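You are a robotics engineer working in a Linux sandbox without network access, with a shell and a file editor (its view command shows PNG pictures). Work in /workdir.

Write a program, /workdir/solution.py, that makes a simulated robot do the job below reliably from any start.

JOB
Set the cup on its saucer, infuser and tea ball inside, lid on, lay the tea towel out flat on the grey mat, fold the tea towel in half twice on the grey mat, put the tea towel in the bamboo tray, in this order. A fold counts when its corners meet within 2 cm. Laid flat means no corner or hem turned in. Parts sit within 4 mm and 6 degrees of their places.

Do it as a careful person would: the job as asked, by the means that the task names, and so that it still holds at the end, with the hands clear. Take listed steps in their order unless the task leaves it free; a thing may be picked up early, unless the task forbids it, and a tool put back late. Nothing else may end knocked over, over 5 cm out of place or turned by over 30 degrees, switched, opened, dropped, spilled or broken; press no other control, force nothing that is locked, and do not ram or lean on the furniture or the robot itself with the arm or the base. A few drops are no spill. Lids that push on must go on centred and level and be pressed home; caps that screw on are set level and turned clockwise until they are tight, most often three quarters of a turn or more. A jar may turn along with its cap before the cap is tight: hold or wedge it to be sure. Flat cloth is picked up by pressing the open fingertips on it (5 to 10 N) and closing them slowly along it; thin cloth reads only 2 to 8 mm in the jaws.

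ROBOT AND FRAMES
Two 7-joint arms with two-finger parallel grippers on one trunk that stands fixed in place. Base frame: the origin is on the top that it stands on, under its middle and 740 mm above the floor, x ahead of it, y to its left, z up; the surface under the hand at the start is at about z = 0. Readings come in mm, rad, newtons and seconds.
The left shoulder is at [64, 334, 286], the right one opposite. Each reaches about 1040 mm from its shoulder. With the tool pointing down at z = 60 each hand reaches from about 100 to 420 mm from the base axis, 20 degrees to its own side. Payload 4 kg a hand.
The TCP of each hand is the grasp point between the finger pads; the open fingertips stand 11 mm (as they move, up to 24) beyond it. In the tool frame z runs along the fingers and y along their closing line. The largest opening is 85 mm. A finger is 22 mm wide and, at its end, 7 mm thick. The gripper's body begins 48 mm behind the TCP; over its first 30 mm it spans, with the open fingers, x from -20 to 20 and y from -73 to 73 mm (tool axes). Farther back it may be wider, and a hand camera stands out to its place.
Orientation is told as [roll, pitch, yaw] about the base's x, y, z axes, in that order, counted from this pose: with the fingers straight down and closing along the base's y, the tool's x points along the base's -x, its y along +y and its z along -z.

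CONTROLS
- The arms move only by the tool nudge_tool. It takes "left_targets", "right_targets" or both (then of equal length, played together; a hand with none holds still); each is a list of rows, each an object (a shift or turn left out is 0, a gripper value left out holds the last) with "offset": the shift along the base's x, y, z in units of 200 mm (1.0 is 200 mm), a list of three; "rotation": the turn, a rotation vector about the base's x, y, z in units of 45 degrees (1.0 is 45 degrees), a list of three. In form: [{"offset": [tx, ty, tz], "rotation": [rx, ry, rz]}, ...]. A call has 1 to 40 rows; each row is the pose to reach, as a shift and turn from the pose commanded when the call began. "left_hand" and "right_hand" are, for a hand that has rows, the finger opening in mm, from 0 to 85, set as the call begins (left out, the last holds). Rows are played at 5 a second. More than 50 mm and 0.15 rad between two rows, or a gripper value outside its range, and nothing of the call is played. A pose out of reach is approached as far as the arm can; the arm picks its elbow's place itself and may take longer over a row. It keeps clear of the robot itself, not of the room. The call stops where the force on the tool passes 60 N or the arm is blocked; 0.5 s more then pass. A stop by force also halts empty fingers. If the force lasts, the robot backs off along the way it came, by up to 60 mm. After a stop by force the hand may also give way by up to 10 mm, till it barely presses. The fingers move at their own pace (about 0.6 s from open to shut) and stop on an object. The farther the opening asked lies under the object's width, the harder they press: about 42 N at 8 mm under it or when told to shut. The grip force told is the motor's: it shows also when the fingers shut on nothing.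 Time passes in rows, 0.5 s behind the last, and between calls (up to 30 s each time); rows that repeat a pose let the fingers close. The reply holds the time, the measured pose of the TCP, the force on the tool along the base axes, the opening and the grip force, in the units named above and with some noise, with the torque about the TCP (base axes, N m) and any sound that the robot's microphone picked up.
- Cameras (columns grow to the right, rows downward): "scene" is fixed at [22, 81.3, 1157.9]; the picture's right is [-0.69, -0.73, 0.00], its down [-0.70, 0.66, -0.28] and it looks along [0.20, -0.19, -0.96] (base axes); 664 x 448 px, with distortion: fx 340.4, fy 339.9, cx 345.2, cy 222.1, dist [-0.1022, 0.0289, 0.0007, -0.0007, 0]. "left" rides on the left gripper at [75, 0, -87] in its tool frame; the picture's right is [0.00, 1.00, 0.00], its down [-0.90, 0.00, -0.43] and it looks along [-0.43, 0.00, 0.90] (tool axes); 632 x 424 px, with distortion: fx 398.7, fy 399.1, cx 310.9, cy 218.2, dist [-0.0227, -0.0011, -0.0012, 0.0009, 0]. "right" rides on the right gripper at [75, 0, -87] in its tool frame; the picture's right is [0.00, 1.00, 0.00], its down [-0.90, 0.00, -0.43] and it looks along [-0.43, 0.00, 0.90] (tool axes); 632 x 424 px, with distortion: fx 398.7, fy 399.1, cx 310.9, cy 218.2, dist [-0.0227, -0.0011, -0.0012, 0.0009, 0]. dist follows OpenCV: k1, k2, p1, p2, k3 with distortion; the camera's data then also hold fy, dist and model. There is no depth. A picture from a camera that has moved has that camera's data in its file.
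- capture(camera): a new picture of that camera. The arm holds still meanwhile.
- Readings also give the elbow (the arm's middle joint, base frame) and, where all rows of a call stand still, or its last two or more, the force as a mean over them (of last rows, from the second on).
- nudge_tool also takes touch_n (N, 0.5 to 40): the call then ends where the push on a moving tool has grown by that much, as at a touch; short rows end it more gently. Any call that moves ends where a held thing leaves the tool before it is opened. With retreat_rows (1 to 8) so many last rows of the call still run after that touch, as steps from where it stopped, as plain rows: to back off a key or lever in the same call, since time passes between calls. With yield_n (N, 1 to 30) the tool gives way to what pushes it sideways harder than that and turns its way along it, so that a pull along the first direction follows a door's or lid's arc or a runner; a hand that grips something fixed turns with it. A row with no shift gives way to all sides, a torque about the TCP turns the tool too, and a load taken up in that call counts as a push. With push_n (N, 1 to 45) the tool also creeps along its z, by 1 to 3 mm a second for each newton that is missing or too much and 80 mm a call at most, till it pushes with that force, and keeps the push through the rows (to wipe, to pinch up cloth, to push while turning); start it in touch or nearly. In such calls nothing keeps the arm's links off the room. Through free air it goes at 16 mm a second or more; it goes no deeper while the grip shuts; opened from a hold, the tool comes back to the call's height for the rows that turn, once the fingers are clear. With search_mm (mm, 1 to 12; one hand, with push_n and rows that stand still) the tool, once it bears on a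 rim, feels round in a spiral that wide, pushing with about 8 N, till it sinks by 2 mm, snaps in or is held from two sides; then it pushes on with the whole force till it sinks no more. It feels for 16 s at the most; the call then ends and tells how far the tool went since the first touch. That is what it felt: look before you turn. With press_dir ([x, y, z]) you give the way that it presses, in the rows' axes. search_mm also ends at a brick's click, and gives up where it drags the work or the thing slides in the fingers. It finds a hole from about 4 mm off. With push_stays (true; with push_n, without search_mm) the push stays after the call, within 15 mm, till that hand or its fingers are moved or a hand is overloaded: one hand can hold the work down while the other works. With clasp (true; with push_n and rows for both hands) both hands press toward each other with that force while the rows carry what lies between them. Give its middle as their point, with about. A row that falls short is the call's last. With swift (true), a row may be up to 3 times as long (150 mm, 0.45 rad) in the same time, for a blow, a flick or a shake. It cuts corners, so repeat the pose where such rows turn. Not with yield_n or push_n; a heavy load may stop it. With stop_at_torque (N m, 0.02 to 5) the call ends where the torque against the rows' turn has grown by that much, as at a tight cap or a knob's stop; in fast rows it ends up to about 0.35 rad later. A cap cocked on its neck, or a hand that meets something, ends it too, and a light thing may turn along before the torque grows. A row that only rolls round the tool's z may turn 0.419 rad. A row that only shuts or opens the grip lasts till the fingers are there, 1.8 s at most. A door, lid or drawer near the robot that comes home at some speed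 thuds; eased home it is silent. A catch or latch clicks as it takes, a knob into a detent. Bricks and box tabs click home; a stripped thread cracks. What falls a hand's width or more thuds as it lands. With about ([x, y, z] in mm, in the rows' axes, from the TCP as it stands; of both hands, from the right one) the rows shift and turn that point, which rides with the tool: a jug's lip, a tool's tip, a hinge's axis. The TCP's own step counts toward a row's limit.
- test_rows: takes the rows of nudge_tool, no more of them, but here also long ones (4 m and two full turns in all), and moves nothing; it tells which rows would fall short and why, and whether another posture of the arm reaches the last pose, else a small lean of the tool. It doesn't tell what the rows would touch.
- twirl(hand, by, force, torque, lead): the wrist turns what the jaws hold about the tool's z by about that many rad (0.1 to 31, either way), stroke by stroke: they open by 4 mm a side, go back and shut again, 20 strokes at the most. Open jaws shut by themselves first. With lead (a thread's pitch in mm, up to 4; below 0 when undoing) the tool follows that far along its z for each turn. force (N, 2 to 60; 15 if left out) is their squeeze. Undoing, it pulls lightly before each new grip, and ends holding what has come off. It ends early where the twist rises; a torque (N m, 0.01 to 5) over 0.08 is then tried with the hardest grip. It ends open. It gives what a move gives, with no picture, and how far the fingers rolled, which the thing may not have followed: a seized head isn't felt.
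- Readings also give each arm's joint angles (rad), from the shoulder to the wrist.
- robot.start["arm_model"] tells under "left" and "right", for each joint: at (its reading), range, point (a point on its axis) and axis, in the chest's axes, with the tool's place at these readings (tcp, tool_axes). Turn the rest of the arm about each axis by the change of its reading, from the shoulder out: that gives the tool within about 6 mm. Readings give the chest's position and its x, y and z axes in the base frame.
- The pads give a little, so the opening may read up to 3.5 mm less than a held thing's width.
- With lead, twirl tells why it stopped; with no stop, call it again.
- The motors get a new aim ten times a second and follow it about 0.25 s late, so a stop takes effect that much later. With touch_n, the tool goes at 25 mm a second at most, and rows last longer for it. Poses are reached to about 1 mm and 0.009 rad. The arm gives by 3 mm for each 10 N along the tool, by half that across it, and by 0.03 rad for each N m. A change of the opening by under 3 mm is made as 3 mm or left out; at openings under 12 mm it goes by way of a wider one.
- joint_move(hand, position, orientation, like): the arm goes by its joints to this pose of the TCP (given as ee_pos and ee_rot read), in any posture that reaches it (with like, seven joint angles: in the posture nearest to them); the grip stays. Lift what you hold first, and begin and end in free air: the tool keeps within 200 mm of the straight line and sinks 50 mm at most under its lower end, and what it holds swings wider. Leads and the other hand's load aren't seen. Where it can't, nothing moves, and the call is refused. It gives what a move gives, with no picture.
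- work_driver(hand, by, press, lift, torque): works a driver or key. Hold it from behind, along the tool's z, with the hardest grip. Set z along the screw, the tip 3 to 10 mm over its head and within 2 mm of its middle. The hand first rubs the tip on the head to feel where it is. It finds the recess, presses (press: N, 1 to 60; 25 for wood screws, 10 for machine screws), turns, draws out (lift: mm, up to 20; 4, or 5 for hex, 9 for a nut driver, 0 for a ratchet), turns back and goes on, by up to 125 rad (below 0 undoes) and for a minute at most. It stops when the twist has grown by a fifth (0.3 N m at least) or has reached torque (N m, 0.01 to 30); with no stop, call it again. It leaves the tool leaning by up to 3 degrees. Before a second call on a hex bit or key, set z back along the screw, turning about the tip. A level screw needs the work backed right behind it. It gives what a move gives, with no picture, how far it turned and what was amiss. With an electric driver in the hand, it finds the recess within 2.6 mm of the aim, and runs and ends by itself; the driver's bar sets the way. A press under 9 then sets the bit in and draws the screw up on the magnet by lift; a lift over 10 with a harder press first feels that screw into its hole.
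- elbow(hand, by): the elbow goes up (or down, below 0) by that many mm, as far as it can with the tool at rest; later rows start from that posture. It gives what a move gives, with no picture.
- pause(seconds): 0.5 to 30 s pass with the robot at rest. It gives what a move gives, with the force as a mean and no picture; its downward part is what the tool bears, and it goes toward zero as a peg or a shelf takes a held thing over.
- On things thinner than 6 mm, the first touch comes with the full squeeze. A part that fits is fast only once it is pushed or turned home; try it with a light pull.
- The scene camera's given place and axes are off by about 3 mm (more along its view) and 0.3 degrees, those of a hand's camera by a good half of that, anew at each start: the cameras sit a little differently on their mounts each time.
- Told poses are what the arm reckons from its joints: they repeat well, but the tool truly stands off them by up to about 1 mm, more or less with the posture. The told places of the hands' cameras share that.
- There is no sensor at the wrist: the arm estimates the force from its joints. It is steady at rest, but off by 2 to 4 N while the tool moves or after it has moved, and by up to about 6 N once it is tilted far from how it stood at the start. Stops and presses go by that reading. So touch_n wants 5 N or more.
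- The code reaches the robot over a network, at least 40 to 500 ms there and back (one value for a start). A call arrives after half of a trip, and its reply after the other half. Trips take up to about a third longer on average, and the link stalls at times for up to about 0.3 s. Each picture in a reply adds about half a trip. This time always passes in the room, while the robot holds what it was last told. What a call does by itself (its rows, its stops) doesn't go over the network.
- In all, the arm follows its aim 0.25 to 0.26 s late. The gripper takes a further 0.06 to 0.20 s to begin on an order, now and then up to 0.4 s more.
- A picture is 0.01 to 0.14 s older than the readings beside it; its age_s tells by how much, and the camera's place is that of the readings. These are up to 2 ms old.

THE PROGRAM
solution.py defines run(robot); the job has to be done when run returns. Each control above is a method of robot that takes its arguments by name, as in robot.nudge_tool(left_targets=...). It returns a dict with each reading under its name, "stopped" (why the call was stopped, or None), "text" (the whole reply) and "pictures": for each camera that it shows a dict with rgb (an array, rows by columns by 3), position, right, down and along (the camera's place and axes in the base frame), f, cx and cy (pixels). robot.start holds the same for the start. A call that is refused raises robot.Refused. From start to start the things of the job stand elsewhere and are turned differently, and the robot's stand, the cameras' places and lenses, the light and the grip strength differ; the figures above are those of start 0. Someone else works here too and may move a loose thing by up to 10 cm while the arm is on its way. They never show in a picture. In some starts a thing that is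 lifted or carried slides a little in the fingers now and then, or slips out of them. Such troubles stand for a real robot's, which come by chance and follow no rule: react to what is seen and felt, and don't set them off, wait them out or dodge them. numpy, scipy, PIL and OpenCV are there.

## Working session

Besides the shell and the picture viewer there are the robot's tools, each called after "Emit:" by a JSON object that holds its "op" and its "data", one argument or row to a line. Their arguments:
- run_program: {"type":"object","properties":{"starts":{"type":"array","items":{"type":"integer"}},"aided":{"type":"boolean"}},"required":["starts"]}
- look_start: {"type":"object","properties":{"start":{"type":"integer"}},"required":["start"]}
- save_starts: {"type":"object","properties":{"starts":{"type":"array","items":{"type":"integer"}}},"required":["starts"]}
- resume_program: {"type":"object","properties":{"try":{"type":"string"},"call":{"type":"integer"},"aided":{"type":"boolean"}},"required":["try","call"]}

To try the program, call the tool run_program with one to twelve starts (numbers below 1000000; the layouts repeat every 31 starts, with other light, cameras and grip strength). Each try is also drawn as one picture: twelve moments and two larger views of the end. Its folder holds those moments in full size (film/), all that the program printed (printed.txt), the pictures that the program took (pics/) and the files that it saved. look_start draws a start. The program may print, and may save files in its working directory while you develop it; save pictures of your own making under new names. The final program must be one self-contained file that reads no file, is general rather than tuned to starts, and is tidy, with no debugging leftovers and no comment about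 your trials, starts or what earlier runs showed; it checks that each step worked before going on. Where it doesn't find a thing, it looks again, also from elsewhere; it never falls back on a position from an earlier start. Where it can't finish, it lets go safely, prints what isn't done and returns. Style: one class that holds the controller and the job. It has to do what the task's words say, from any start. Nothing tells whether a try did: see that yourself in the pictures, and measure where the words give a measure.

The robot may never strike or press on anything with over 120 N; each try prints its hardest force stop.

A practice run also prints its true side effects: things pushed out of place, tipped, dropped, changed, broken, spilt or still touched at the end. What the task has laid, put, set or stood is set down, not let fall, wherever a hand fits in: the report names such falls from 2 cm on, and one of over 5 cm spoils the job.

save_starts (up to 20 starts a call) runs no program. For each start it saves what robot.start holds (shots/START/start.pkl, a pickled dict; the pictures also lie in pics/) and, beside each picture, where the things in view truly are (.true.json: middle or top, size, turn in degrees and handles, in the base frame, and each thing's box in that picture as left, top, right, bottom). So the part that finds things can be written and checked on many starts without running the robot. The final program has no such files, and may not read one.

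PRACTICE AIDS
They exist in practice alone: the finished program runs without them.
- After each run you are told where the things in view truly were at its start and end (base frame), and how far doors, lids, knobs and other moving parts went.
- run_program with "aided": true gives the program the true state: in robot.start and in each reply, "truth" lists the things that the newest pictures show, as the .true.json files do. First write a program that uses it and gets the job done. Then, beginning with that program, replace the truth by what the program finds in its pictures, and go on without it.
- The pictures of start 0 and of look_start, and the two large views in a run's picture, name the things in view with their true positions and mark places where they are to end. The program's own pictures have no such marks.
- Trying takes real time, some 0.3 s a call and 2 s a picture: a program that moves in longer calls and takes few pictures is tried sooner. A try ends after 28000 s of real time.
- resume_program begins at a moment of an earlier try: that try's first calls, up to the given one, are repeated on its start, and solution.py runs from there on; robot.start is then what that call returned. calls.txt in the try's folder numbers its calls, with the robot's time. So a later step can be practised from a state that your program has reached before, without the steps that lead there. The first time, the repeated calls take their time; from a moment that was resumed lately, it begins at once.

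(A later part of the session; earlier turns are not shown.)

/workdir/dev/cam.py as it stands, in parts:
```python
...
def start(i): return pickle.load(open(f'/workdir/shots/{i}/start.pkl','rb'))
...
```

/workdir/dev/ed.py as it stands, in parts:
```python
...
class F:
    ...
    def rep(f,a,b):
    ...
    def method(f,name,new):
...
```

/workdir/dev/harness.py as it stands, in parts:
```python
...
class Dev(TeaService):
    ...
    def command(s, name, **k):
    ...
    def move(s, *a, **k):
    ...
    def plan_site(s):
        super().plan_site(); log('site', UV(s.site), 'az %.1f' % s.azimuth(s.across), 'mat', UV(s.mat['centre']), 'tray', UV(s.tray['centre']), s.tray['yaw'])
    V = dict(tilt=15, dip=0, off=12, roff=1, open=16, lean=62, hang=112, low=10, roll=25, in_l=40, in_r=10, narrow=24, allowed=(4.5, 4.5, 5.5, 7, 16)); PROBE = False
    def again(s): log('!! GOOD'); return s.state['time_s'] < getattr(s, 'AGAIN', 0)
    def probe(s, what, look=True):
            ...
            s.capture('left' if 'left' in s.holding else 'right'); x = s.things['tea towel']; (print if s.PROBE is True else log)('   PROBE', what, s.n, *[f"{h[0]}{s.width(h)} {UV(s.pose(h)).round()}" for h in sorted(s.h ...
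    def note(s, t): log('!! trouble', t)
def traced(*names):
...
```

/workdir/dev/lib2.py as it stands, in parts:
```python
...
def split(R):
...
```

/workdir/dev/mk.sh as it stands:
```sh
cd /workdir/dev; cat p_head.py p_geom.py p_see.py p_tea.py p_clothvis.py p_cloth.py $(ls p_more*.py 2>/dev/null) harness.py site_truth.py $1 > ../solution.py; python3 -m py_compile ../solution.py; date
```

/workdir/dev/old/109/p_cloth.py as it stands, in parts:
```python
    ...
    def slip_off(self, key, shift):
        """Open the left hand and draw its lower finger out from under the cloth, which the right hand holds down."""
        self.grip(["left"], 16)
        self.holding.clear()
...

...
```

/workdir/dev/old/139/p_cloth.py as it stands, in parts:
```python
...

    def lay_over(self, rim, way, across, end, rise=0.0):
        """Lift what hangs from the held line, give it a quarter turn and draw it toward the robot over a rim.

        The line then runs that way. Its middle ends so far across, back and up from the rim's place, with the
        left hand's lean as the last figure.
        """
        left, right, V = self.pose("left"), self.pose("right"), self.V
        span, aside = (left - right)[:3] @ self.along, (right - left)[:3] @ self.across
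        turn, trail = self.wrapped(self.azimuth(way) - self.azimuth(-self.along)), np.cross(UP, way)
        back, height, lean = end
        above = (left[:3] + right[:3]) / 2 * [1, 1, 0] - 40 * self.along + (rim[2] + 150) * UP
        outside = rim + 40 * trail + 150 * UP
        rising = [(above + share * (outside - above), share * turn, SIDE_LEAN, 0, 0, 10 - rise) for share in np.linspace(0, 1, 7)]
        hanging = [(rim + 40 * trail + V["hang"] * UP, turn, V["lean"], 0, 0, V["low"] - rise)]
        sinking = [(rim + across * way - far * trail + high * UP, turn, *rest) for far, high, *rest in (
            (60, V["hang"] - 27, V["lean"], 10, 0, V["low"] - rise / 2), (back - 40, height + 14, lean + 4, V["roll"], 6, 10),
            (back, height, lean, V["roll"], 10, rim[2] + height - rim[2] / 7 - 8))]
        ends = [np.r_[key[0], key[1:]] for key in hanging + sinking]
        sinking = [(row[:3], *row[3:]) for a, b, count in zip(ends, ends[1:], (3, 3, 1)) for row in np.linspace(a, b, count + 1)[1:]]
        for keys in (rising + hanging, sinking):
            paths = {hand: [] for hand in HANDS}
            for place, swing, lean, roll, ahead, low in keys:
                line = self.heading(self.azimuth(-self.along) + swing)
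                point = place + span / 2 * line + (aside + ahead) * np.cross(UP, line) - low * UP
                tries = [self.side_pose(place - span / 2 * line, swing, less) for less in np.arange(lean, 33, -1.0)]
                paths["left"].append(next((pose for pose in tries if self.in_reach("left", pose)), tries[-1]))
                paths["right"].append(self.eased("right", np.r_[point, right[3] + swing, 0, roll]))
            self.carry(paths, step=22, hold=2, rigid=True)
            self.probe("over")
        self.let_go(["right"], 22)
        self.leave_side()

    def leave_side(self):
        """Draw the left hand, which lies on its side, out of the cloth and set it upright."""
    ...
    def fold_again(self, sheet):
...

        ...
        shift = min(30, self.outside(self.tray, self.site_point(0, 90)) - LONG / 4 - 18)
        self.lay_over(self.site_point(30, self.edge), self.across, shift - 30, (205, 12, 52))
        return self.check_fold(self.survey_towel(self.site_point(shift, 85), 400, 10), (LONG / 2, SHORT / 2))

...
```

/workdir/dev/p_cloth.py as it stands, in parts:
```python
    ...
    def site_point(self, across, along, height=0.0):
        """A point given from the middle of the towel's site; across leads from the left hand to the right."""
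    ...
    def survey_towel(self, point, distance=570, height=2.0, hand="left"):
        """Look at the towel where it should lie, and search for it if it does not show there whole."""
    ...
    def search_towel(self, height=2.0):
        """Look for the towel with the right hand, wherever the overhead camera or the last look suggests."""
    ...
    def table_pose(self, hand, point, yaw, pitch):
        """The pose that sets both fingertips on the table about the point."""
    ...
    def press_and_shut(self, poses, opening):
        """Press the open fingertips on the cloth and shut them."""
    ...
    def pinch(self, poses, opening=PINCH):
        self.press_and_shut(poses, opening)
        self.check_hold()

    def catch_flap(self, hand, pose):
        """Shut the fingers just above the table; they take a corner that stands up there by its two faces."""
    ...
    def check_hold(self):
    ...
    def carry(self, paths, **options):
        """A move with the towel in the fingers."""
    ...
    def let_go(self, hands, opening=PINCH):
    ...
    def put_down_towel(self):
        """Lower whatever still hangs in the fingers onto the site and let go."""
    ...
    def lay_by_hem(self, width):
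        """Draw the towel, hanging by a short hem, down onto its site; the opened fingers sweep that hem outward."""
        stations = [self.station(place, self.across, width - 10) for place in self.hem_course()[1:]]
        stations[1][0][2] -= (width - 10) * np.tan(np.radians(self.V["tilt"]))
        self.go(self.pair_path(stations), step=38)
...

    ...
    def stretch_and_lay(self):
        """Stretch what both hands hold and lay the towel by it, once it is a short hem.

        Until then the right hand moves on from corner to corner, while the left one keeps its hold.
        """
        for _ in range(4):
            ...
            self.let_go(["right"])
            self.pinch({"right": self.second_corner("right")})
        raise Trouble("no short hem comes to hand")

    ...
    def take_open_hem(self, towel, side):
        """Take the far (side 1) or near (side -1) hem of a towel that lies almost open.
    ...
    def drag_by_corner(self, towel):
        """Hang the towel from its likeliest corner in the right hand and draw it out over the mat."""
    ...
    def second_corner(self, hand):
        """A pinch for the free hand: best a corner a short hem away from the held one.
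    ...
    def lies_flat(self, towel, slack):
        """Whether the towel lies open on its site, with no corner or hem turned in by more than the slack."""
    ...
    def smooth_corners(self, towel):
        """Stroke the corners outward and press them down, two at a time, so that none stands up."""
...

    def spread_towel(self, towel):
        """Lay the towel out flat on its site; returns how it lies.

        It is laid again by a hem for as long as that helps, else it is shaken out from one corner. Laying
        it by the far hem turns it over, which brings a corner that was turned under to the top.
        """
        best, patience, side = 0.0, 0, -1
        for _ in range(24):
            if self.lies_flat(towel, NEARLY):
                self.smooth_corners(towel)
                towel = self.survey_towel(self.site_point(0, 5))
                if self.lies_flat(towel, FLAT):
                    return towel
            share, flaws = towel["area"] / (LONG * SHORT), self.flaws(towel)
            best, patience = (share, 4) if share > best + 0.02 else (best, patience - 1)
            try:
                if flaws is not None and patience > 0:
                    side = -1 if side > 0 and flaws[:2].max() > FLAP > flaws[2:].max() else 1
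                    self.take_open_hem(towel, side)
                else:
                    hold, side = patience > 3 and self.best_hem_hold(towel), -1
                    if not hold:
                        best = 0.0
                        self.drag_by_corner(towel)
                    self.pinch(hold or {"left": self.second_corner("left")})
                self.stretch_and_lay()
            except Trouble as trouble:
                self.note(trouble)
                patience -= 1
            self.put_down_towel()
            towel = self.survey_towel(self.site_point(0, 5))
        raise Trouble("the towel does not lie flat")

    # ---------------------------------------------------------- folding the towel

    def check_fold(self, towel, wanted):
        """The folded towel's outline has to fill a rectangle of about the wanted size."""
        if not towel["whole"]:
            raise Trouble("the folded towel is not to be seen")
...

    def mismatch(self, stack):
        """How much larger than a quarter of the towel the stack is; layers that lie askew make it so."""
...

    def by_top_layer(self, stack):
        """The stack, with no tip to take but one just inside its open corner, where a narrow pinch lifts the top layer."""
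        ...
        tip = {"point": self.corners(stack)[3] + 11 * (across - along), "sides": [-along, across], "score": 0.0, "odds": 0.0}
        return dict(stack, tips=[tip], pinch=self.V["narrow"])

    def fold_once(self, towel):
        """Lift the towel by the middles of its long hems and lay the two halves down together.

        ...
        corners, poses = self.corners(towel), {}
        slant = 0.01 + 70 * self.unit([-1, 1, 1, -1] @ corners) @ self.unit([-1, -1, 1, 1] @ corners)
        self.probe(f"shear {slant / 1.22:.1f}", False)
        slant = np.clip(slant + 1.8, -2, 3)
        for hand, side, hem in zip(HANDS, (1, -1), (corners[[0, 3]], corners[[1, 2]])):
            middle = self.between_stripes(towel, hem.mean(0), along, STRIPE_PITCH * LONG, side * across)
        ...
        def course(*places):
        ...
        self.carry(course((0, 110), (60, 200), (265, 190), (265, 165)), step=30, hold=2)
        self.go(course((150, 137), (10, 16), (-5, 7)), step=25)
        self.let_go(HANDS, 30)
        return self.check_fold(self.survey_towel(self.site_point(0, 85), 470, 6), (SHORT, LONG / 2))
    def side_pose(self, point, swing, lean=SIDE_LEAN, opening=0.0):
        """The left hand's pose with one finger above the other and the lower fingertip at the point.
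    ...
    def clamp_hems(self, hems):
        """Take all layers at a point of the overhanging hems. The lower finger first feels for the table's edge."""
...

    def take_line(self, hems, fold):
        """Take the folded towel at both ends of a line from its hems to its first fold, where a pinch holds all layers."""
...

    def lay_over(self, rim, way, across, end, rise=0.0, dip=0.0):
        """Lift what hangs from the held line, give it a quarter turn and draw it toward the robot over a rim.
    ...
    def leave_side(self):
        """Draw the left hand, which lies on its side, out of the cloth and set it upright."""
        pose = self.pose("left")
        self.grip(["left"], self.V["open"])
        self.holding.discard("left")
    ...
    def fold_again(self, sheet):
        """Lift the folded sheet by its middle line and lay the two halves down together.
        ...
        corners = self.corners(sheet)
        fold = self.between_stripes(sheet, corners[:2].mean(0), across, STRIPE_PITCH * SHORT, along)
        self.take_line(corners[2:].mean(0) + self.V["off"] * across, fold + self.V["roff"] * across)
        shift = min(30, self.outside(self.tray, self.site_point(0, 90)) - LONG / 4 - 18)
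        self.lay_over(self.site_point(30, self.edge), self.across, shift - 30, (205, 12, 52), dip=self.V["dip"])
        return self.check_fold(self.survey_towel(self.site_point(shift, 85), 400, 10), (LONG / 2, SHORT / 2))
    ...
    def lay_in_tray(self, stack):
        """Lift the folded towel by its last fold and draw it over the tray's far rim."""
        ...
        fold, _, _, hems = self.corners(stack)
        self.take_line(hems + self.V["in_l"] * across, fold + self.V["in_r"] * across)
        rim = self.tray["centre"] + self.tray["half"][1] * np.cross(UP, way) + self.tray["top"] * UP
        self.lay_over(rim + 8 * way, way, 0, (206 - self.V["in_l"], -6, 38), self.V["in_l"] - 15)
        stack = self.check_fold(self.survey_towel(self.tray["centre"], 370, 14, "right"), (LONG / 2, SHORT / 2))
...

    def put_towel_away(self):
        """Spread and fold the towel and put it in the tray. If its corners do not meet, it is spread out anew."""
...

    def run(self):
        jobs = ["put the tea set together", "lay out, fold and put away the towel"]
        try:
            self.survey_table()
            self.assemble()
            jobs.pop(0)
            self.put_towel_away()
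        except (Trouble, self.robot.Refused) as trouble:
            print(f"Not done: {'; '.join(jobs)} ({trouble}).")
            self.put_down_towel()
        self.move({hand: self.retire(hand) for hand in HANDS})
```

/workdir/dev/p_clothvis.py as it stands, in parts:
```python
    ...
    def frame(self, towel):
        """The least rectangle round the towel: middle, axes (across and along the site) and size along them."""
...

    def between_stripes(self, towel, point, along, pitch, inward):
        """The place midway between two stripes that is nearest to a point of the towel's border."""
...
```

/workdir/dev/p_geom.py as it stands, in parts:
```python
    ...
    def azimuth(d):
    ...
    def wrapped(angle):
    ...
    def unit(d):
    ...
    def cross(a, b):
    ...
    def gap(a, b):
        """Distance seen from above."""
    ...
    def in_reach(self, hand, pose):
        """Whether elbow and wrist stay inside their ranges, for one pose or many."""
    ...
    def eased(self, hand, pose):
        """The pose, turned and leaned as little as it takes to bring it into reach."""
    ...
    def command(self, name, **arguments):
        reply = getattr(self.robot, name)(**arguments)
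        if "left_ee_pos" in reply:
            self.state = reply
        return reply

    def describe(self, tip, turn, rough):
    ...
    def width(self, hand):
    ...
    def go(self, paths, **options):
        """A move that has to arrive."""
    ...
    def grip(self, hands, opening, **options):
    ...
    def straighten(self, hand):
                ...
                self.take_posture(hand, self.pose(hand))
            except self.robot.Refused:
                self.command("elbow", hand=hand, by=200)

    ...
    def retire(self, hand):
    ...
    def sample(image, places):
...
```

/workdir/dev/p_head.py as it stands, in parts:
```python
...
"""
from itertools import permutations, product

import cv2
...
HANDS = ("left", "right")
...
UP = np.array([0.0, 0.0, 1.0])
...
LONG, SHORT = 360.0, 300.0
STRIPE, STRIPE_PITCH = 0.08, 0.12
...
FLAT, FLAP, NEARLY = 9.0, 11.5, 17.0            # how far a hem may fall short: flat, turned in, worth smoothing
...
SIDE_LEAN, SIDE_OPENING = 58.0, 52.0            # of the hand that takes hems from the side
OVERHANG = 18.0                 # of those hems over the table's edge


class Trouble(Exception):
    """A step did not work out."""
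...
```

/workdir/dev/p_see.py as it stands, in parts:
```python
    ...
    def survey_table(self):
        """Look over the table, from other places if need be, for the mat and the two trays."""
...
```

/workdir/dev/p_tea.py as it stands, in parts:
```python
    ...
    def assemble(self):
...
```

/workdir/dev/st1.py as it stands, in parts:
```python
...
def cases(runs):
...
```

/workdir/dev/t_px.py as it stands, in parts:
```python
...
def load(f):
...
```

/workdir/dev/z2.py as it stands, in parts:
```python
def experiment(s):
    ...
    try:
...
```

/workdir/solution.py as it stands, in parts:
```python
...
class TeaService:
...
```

```bash
cd /workdir/dev; cat > lh2.py <<'EOF'
import re,glob,sys,numpy as np,pickle,cv2
src=open('/workdir/solution.py').read().split('import time, os')[0]; exec(src)
Q=.5**.5
UV=lambda p: np.array([Q*(p[0]-p[1]),Q*(p[0]+p[1])]).round()
WW=lambda u,v: np.array([Q*(u+v),Q*(v-u),0])
class R: start={}
for d in sorted(sum([glob.glob(f'/workdir/runs/{r}_start*') for r in sys.argv[1:]],[])):
    L=open(d+'/log.txt').read()
    m=re.search(r'site \[([^\]]*)\] az.*tray \[([^\]]*)\] ([-0-9.]+)',L)
    S=TeaService(R); S.across=S.heading(-45); S.along=S.heading(45); S.site=WW(*np.array(m.group(1).split(),float)[:2]); S.tray=S.block(WW(*np.array(m.group(2).split(),float)[:2]),float(m.group(3)),(120,120),14,28)
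    for part in L.split('>> drag_by_corner')[1:]:
        part=part.split('>> fold_once')[0]
        if part.count('>> lay_for_next')<2: continue
        k=int(re.search(r'seen (\d+)',part.split('>> lay_for_next')[1]).group(1)); p=pickle.load(open(glob.glob(f'{d}/v{k:02d}_*.pkl')[0],'rb'))
        t=S.see_towel(p['picture'],p['around']); h=S.best_hem_hold(t)
        print(d[-12:],[(round(x[0],1),UV(x[1]['point']).tolist(),UV(x[2]['point']).tolist()) for x in S.hems(t)], h and [UV(x).tolist() for x in h.values()],[UV(c).tolist() for c in p['cs']])
EOF
python3 lh2.py 139 140
```

```text
139_start129 [] None [[420.0, 163.0], [286.0, 13.0], [550.0, 208.0], [679.0, -30.0]]
139_start134 [] None [[248.0, 4.0], [400.0, 168.0], [692.0, -9.0], [532.0, 160.0]]
139_start148 [(np.float64(0.7), [646.0, 39.0], [460.0, 250.0])] [[458.0, 228.0], [640.0, 61.0]] [[208.0, 58.0], [387.0, 243.0], [648.0, 47.0], [459.0, 247.0]]
139_start154 [(np.float64(0.7), [671.0, 10.0], [481.0, 216.0]), (np.float64(0.8), [481.0, 216.0], [242.0, 18.0])] [[262.0, 14.0], [479.0, 195.0]] [[233.0, 8.0], [412.0, 188.0], [667.0, 15.0], [480.0, 213.0]]
139_start170 [] None [[665.0, -10.0], [514.0, 210.0], [284.0, -19.0], [379.0, 157.0]]
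139_start170 [(np.float64(1.0), [706.0, -9.0], [528.0, 189.0])] [[524.0, 169.0], [694.0, 9.0]] [[698.0, -4.0], [528.0, 187.0], [268.0, 12.0], [458.0, 190.0]]
140_start136 [] None [[434.0, 175.0], [258.0, 8.0], [513.0, 209.0], [684.0, -11.0]]
140_start136 [] None [[429.0, 115.0], [257.0, 2.0], [513.0, 194.0], [692.0, -8.0]]
140_start136 [] None [[432.0, 134.0], [259.0, 4.0], [506.0, 211.0], [649.0, 1.0]]
140_start163 [(np.float64(0.8), [702.0, -13.0], [525.0, 191.0])] [[522.0, 170.0], [683.0, -4.0]] [[261.0, -5.0], [452.0, 179.0], [699.0, -8.0], [524.0, 190.0]]
140_start183 [] None [[432.0, 163.0], [263.0, -7.0], [537.0, 211.0], [693.0, 0.0]]
```

```bash
cd /workdir/runs; python3 - <<'EOF'
import re,glob,numpy as np
for d in sorted(glob.glob('139_*')+glob.glob('140_*')):
    L=open(d+'/log.txt').read()
    for part in L.split('>> lay_for_next_corner')[1:]:
        w=re.search(r'<< pull_taut ([0-9.]+)',part)
        l=re.search(r'L\[([^\]]*)\]',part); r=re.search(r'R\[([^\]]*)\][^\n]*stopped',part.split('second_corner')[1]) if 'second_corner' in part else None
        if w and l and r and 'drag_by' not in part[:w.start()]:
            a,b=(np.array(x.group(1).split(),float) for x in (l,r)); print('%.0f>%.0f'%(np.hypot(*(a-b)[:2]),float(w.group(1))),end=' ')
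EOF
mkdir -p /workdir/dev/old/140; cp /workdir/dev/p_*.py /workdir/dev/harness.py /workdir/dev/z2.py /workdir/dev/old/140/
```

```text
249>258 310>329 207>214 246>255 298>312 244>253 298>319 205>234 305>321 208>222 251>254 247>252 300>323 157>164 298>320 231>249 256>273 252>259 250>263 249>257 249>256 235>240 303>312 212>248 296>313 205>247 301>314 205>245 249>258 249>257 252>257 303>333 233>250 250>257 253>259 189>199 313>327 245>249 
```

```bash
cd /workdir/dev; cat > e50.py <<'EOF'
from ed import F
with F('p_head.py') as f:
    f.rep('from itertools import permutations, product\n','from contextlib import suppress\nfrom itertools import permutations, product\n')
    f.rep('''OVERHANG = 18.0                 # of those hems over the table's edge
''','''OVERHANG = 18.0                 # of those hems over the table's edge
MEET = 20.0                     # how far apart the corners of a fold may lie
LAST_START, GIVE_UP = 560.0, 800.0              # s: no neat fold is undone after the first, no towel spread after the second
''')
with F('p_geom.py') as f:
    f.rep('''        reply = getattr(self.robot, name)(**arguments)
''','''        try:
            reply = getattr(self.robot, name)(**arguments)
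        except self.robot.Refused as refusal:
            raise Trouble(f"{name} was refused: {refusal}") from None
''')
    f.rep('''            except self.robot.Refused:
                self.command("elbow"''','''            except Trouble:
                self.command("elbow"''')
with F('p_clothvis.py') as f:
    f.rep('''    def between_stripes(self''','''    def shear(self, towel):
        """By how many degrees the near left corner of the open towel is sharper than a right angle."""
        corners = self.corners(towel)
        return np.degrees(self.unit([-1, 1, 1, -1] @ corners) @ self.unit([-1, -1, 1, 1] @ corners))

    def mismatch(self, stack):
        """How far apart the corners of the twice folded towel lie; they are at its far left.

        The top layer's corner is found by its stripes, those that stick out by the outline. A layer
        that is too long for the stack tells of a hidden one that is too short.
        """
        middle, across, along, size = self.frame(stack)
        outline = stack["outline"]
        tips = [outline[np.argmax(outline @ way)] for way in (along - 0.45 * across, 0.45 * along - across)]
        a, b = (axis.ravel() for axis in np.meshgrid(*[np.arange(-4.0, 27)] * 2))
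        places = middle + np.c_[a - size[0] / 2, size[1] / 2 - b] @ [across, along]
        run, side = (axis.ravel() for axis in np.meshgrid(np.arange(8.0, 64, 2), np.linspace(-2.5, 2.5, 5)))
        stripes = np.r_[np.c_[run, side - STRIPE * SHORT], np.c_[side + STRIPE * LONG, -run]] @ [across, along]
        turned = [Rotation.from_euler("z", turn, degrees=True).apply(stripes) for turn in range(-10, 11, 2)]
        blue = np.min([self.sample(stack["blue"], places[:, None] + one - stack["origin"]).mean(1) for one in turned], 0)
        tips = np.array([*tips, places[np.argmin(blue)]])
        return max(self.gap(tips[:, None], tips).max(), 2 * size[1] - SHORT + 13)

    def between_stripes(self''')
with F('p_cloth.py') as f:
    f.rep('''        """Draw the towel, hanging by a short hem, down onto its site; the opened fingers sweep that hem outward."""
''','''        """Draw the towel, hanging by a short hem, down onto its site, the left side first.

        The opened fingers then sweep that hem outward.
        """
''')
    f.rep('''stations[1][0][2] -= (width - 10) * np.tan(np.radians(self.V["tilt"]))''','''stations[1][0][2] -= width / 4''')
    f.rep('''        Until then the right hand moves on from corner to corner, while the left one keeps its hold.
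''','''        Until then the right hand moves on from corner to corner, while the left one keeps its hold. Where that
        would give a long hem, the towel is mostly left lying: one of its short hems is then free to be taken.
''')
    f.rep('''            self.pinch({"right": self.second_corner("right")})
''','''            pose = self.second_corner("right")
            if self.gap(pose, self.pose("left")) > SHORT - 20 and self.random.random() < 0.8:
                return None
            self.pinch({"right": pose})
''')
    f.method('spread_towel','''
    def spread_towel(self, towel):
        """Lay the towel out flat on its site; returns how it lies.

        It is laid again by a hem for as long as that helps, else it is shaken out from one corner. Laying
        it by the far hem turns it over, which brings a corner that was turned under to the top. It is also
        turned over while it lies out of square in the sense that the two folds would add to.
        """
        best, patience, side, turns = 0.0, 0, -1, 3
        while self.state["time_s"] < GIVE_UP:
            if self.lies_flat(towel, NEARLY):
                if turns and self.shear(towel) > 0.1:
                    best, side, turns = 0.0, -1, turns - 1
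                else:
                    self.smooth_corners(towel)
                    towel = self.survey_towel(self.site_point(0, 5))
                    if self.lies_flat(towel, FLAT):
                        return towel
            share, flaws = towel["area"] / (LONG * SHORT), self.flaws(towel)
            best, patience = (share, 4) if share > best + 0.02 else (best, patience - 1)
            try:
                if flaws is not None and patience > 0:
                    side = -1 if side > 0 and flaws[:2].max() > FLAP > flaws[2:].max() else 1
                    self.take_open_hem(towel, side)
                else:
                    hold, side = patience > 3 and self.best_hem_hold(towel), -1
                    if not hold:
                        best = 0.0
                        self.drag_by_corner(towel)
                    self.pinch(hold or {"left": self.second_corner("left")})
                self.stretch_and_lay()
            except Trouble as trouble:
                self.note(trouble)
                patience -= 1
            self.put_down_towel()
            towel = self.survey_towel(self.site_point(0, 5))
        raise Trouble("the towel does not lie flat")
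''')
    f.method('mismatch','')
    f.rep('pinch=self.V["narrow"]','pinch=30.0')
    f.rep('''        slant = 0.01 + 70 * self.unit([-1, 1, 1, -1] @ corners) @ self.unit([-1, -1, 1, 1] @ corners)
        self.probe(f"shear {slant / 1.22:.1f}", False)
        slant = np.clip(slant + 1.8, -2, 3)
''','''        slant = np.clip(1.8 + 1.2 * self.shear(towel), -2, 3)
''')
    f.rep('''        self.go(course((150, 137), (10, 16), (-5, 7)), step=25)
''','''        if self.move(course((150, 137), (10, 16), (-5, 7)), step=25):
            self.go(course((-5, 7)), step=25)
''')
    f.rep('''        self.check_hold()
        self.probe(f"clamped {reach - self.edge:.0f}")
''','''        self.check_hold()
''')
    f.method('take_line','''
    def take_line(self, hems, fold, thickness):
        """Take the folded towel at both ends of a line from its hems to its first fold.

        A pinch at the fold holds all layers if the jaws read at least that thickness.
        """
        self.clamp_hems(hems)
        for opening, deeper in ((32, 0), (40, -3), (26, 3)):
            if "right" in self.holding:
                self.let_go(["right"], 32)
            pose = self.table_pose("right", fold + deeper * self.along, self.azimuth(-self.along), -8)
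            self.press_and_shut({"right": pose}, opening)
            if self.width("right") > thickness:
                break
        self.check_hold()
''')
    f.method('lay_over','''
    def lay_over(self, rim, way, across, end, rise=0.0):
        """Lift what hangs from the held line, give it a quarter turn and draw it toward the robot over a rim.

        The line then runs that way, with its middle so far across from the rim's place. The end tells how far
        back and up from there it stops and how the left hand then leans. The right hand hangs higher by the rise.
        """
        left, right = self.pose("left"), self.pose("right")
        span, aside = (left - right)[:3] @ self.along, (right - left)[:3] @ self.across
        turn, trail = self.wrapped(self.azimuth(way) - self.azimuth(-self.along)), np.cross(UP, way)
        back, height, lean = end
        above = (left[:3] + right[:3]) / 2 * [1, 1, 0] - 40 * self.along + (rim[2] + 150) * UP
        outside, inside = rim + 40 * trail, rim + across * way

        # A key holds the line's middle and turn, the left hand's lean, and the right one's lean, lead and drop.
        lifted = [np.r_[above, 0, SIDE_LEAN, 0, 0, 10 - rise], np.r_[outside + 150 * UP, turn, SIDE_LEAN, 0, 0, 10 - rise]]
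        hanging = np.r_[outside + 112 * UP, turn, 62, 0, 0, 10 - rise]
        over = np.r_[inside - 60 * trail + 85 * UP, turn, 62, 10, 0, 10 - rise / 2]
        low = np.r_[inside - (back - 40) * trail + (height + 14) * UP, turn, lean + 4, 25, 6, 10]
        down = np.r_[inside - back * trail + height * UP, turn, lean, 25, 10, rim[2] * 6 / 7 + height - 8]
        for keys in ([*np.linspace(*lifted, 7), hanging],
                     [*np.linspace(hanging, over, 4)[1:], *np.linspace(over, low, 4)[1:], down]):
            paths = {hand: [] for hand in HANDS}
            for *middle, swing, lean, roll, lead, drop in keys:
                line = self.heading(self.azimuth(-self.along) + swing)
                tries = [self.side_pose(middle - span / 2 * line, swing, less) for less in np.arange(lean, 33, -1.0)]
                paths["left"].append(next((pose for pose in tries if self.in_reach("left", pose)), tries[-1]))
                point = middle + span / 2 * line + (aside + lead) * np.cross(UP, line) - drop * UP
                paths["right"].append(self.eased("right", np.r_[point, right[3] + swing, 0, roll]))
            self.carry(paths, step=22, hold=2, rigid=True)
        self.let_go(["right"], 22)
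        self.leave_side()
''')
    f.rep('self.grip(["left"], self.V["open"])','self.grip(["left"], 16)')
    f.rep('''        fold = self.between_stripes(sheet, corners[:2].mean(0), across, STRIPE_PITCH * SHORT, along)
        self.take_line(corners[2:].mean(0) + self.V["off"] * across, fold + self.V["roff"] * across)
''','''        fold, hems = (self.between_stripes(sheet, side.mean(0), across, STRIPE_PITCH * SHORT, inward)
                      for side, inward in ((corners[:2], along), (corners[2:], -along)))
        self.take_line(hems + 12 * across, fold + across + 4.5 * along, 2.7)
''')
    f.rep('(205, 12, 52), dip=self.V["dip"])','(205, 12, 52))')
    f.rep('self.take_line(hems + self.V["in_l"] * across, fold + self.V["in_r"] * across)','self.take_line(hems + 40 * across, fold + 10 * across + 8 * self.along, 1.2)')
    f.rep('(206 - self.V["in_l"], -6, 38), self.V["in_l"] - 15)','(166, -6, 38), 25)')
    f.method('put_towel_away','''
    def meets(self, stack, margin):
        """Whether the corners of the twice folded towel meet, with that margin to spare."""
        apart = self.mismatch(stack)
        print(f"The corners lie about {apart:.0f} mm apart.")
        return apart < MEET - margin

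    def put_towel_away(self):
        """Spread and fold the towel and put it in the tray. If its corners do not meet, it is spread out anew."""
        self.plan_site()
        towel, margin = self.search_towel(), 1.5
        while True:
            towel = self.spread_towel(towel)
            print("The towel lies flat.")
            try:
                stack = self.fold_again(self.fold_once(towel))
                if self.meets(stack, margin) or self.state["time_s"] > LAST_START:
                    stack = self.lay_in_tray(stack)
                    if self.meets(stack, margin - 1.5):
                        return
                    if self.state["time_s"] > LAST_START:
                        break
                self.note("the corners do not meet")
                towel = self.by_top_layer(stack)
            except Trouble as trouble:
                self.note(trouble)
                self.put_down_towel()
                towel = self.search_towel()
            margin = max(margin - 0.5, 0)
        raise Trouble("it lies in the tray, but its corners may not meet")
''')
    f.method('run','''
    def run(self):
        jobs = ["put the tea set together", "lay out, fold and put away the towel"]
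        try:
            self.survey_table()
            self.assemble()
            print("The tea set is together.")
            jobs.pop(0)
            self.put_towel_away()
            print("The towel is in the tray.")
        except Trouble as trouble:
            print(f"Not done: {'; '.join(jobs)} ({trouble}).")
        with suppress(Trouble):
            self.put_down_towel()
            self.move({hand: self.retire(hand) for hand in HANDS})
''')
EOF
python3 e50.py; grep -n "self.V\|probe\|again()" p_*.py; cat > z3.py <<'EOF'
def experiment(s):
    s.run(); log('DONE',s.state['time_s']); print('DONE',s.state['time_s'])
EOF
python3 - <<'EOF'
import re
h=open('/workdir/dev/harness.py').read()
h=h[:h.index("    V = dict(")]+'''    def clamp_hems(s, hems):
        super().clamp_hems(hems); x = s.things.get('tea towel')
        if x and s.tr: c = np.array(x['own_corners'])[getattr(s, 'roles', [0,1,2,3])]; log('   CLAMP', UV(s.pose('left')), 'w', s.width('left'), 'off', np.array([UV(s.pose('left'))[0]-UV(c[k].mean(0))[0] for k in ([0,3],[1,2])]))
    def mismatch(s, t):
        r = super().mismatch(t); log('   EST %.1f' % r); return r
'''+h[h.index("    def note(s, t)"):]
h=h.replace("def note(s, t): log('!! trouble', t)","def note(s, t): log('!! trouble', t); print(round(s.state['time_s']), str(t)[:70])")
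open('/workdir/dev/harness.py','w').write(h)
EOF
bash mk.sh z3.py; sed -n '/def lay_over/,/def leave_side/p' p_cloth.py | head -5
```

```text
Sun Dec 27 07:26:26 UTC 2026
    def lay_over(self, rim, way, across, end, rise=0.0):
        """Lift what hangs from the held line, give it a quarter turn and draw it toward the robot over a rim.

        The line then runs that way, with its middle so far across from the rim's place. The end tells how far
        back and up from there it stops and how the left hand then leans. The right hand hangs higher by the rise.
```

```bash
cd /workdir/dev; cat > t50.py <<'EOF'
import numpy as np,glob,pickle
def load(d,tail=''):
    ns={}; exec(''.join(open(f'{d}/{n}.py').read() for n in 'p_head p_geom p_see p_tea p_clothvis p_cloth'.split()),ns); return ns
class R: start={}
out=[]
for d in ('old/140','.'):
    ns=load(d); T=ns['TeaService']; S=T(R); S.across=S.heading(-45); S.along=S.heading(45); S.site=np.array([360.,-170,0]); S.edge=216
    S.V=dict(tilt=15, dip=0, off=12, roff=1, open=16, lean=62, hang=112, low=10, roll=25); S.probe=lambda *a:0
    P={'left':S.side_pose(S.site_point(12,216,8),0),'right':S.table_pose('right',S.site_point(1,60),S.azimuth(-S.along),-8)}
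    S.pose=lambda h:P[h].copy(); rec=[]
    S.carry=lambda p,**k: rec.append(np.array([p['left'],p['right']])); S.let_go=lambda *a:0; S.leave_side=lambda:0
    S.lay_over(S.site_point(30,S.edge),S.across,-5,(205,12,52))
    S.lay_over(S.site_point(300,190,28),S.heading(-40),0,(166,-6,38),25)
    out.append(np.concatenate(rec,1))
print(np.abs(out[0]-out[1]).max())
S=T(R); S.across=S.heading(-45); S.along=S.heading(45)
import st1,time
for name,who,sp,p in st1.cases(['140']):
    if sp>45: continue
    t=S.see_towel(p['picture'],p['around'],10 if who=='fold_again' else 14); t0=time.time(); print(name,who,sp,round(S.mismatch(t)),'%.2f'%(time.time()-t0),end=' | ')
EOF
python3 t50.py; python3 -m pyflakes ../solution.py 2>&1 | head
```

```text
5.684341886080802e-14
140_start125 fold_again 24 24 0.08 | 140_start125 lay_in_tray 20 18 0.07 | 140_start131 fold_again 23 22 0.09 | 140_start131 lay_in_tray 22 20 0.09 | 140_start134 fold_again 15 17 0.09 | 140_start134 lay_in_tray 13 8 0.08 | 140_start145 fold_again 24 23 0.09 | 140_start145 lay_in_tray 20 10 0.08 | 140_start155 fold_again 7 14 0.09 | 140_start155 lay_in_tray 7 7 0.09 | 140_start157 fold_again 18 18 0.09 | 140_start157 lay_in_tray 20 18 0.04 | 140_start163 fold_again 28 32 0.08 | 140_start163 lay_in_tray 26 24 0.07 | 140_start175 fold_again 22 22 0.08 | 140_start175 lay_in_tray 22 19 0.07 | 140_start183 fold_again 16 9 0.09 | 140_start183 lay_in_tray 31 31 0.08 | 
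python3.13: No module named pyflakes
```

```bash
cd /workdir/dev; sed -i 's/LAST_START, GIVE_UP = 560.0, 800.0 /LAST_START, GIVE_UP = 540.0, 700.0 /' p_head.py; bash mk.sh z3.py; grep -n "LAST_START, GIVE" ../solution.py; mkdir -p old/141; cp p_*.py harness.py z3.py old/141/; df -h /workdir | tail -1
```

```text
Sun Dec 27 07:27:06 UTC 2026
66:LAST_START, GIVE_UP = 540.0, 700.0              # s: no neat fold is undone after the first, no towel spread after the second
/dev/vda        252G  8.9G   73G  11% /
```

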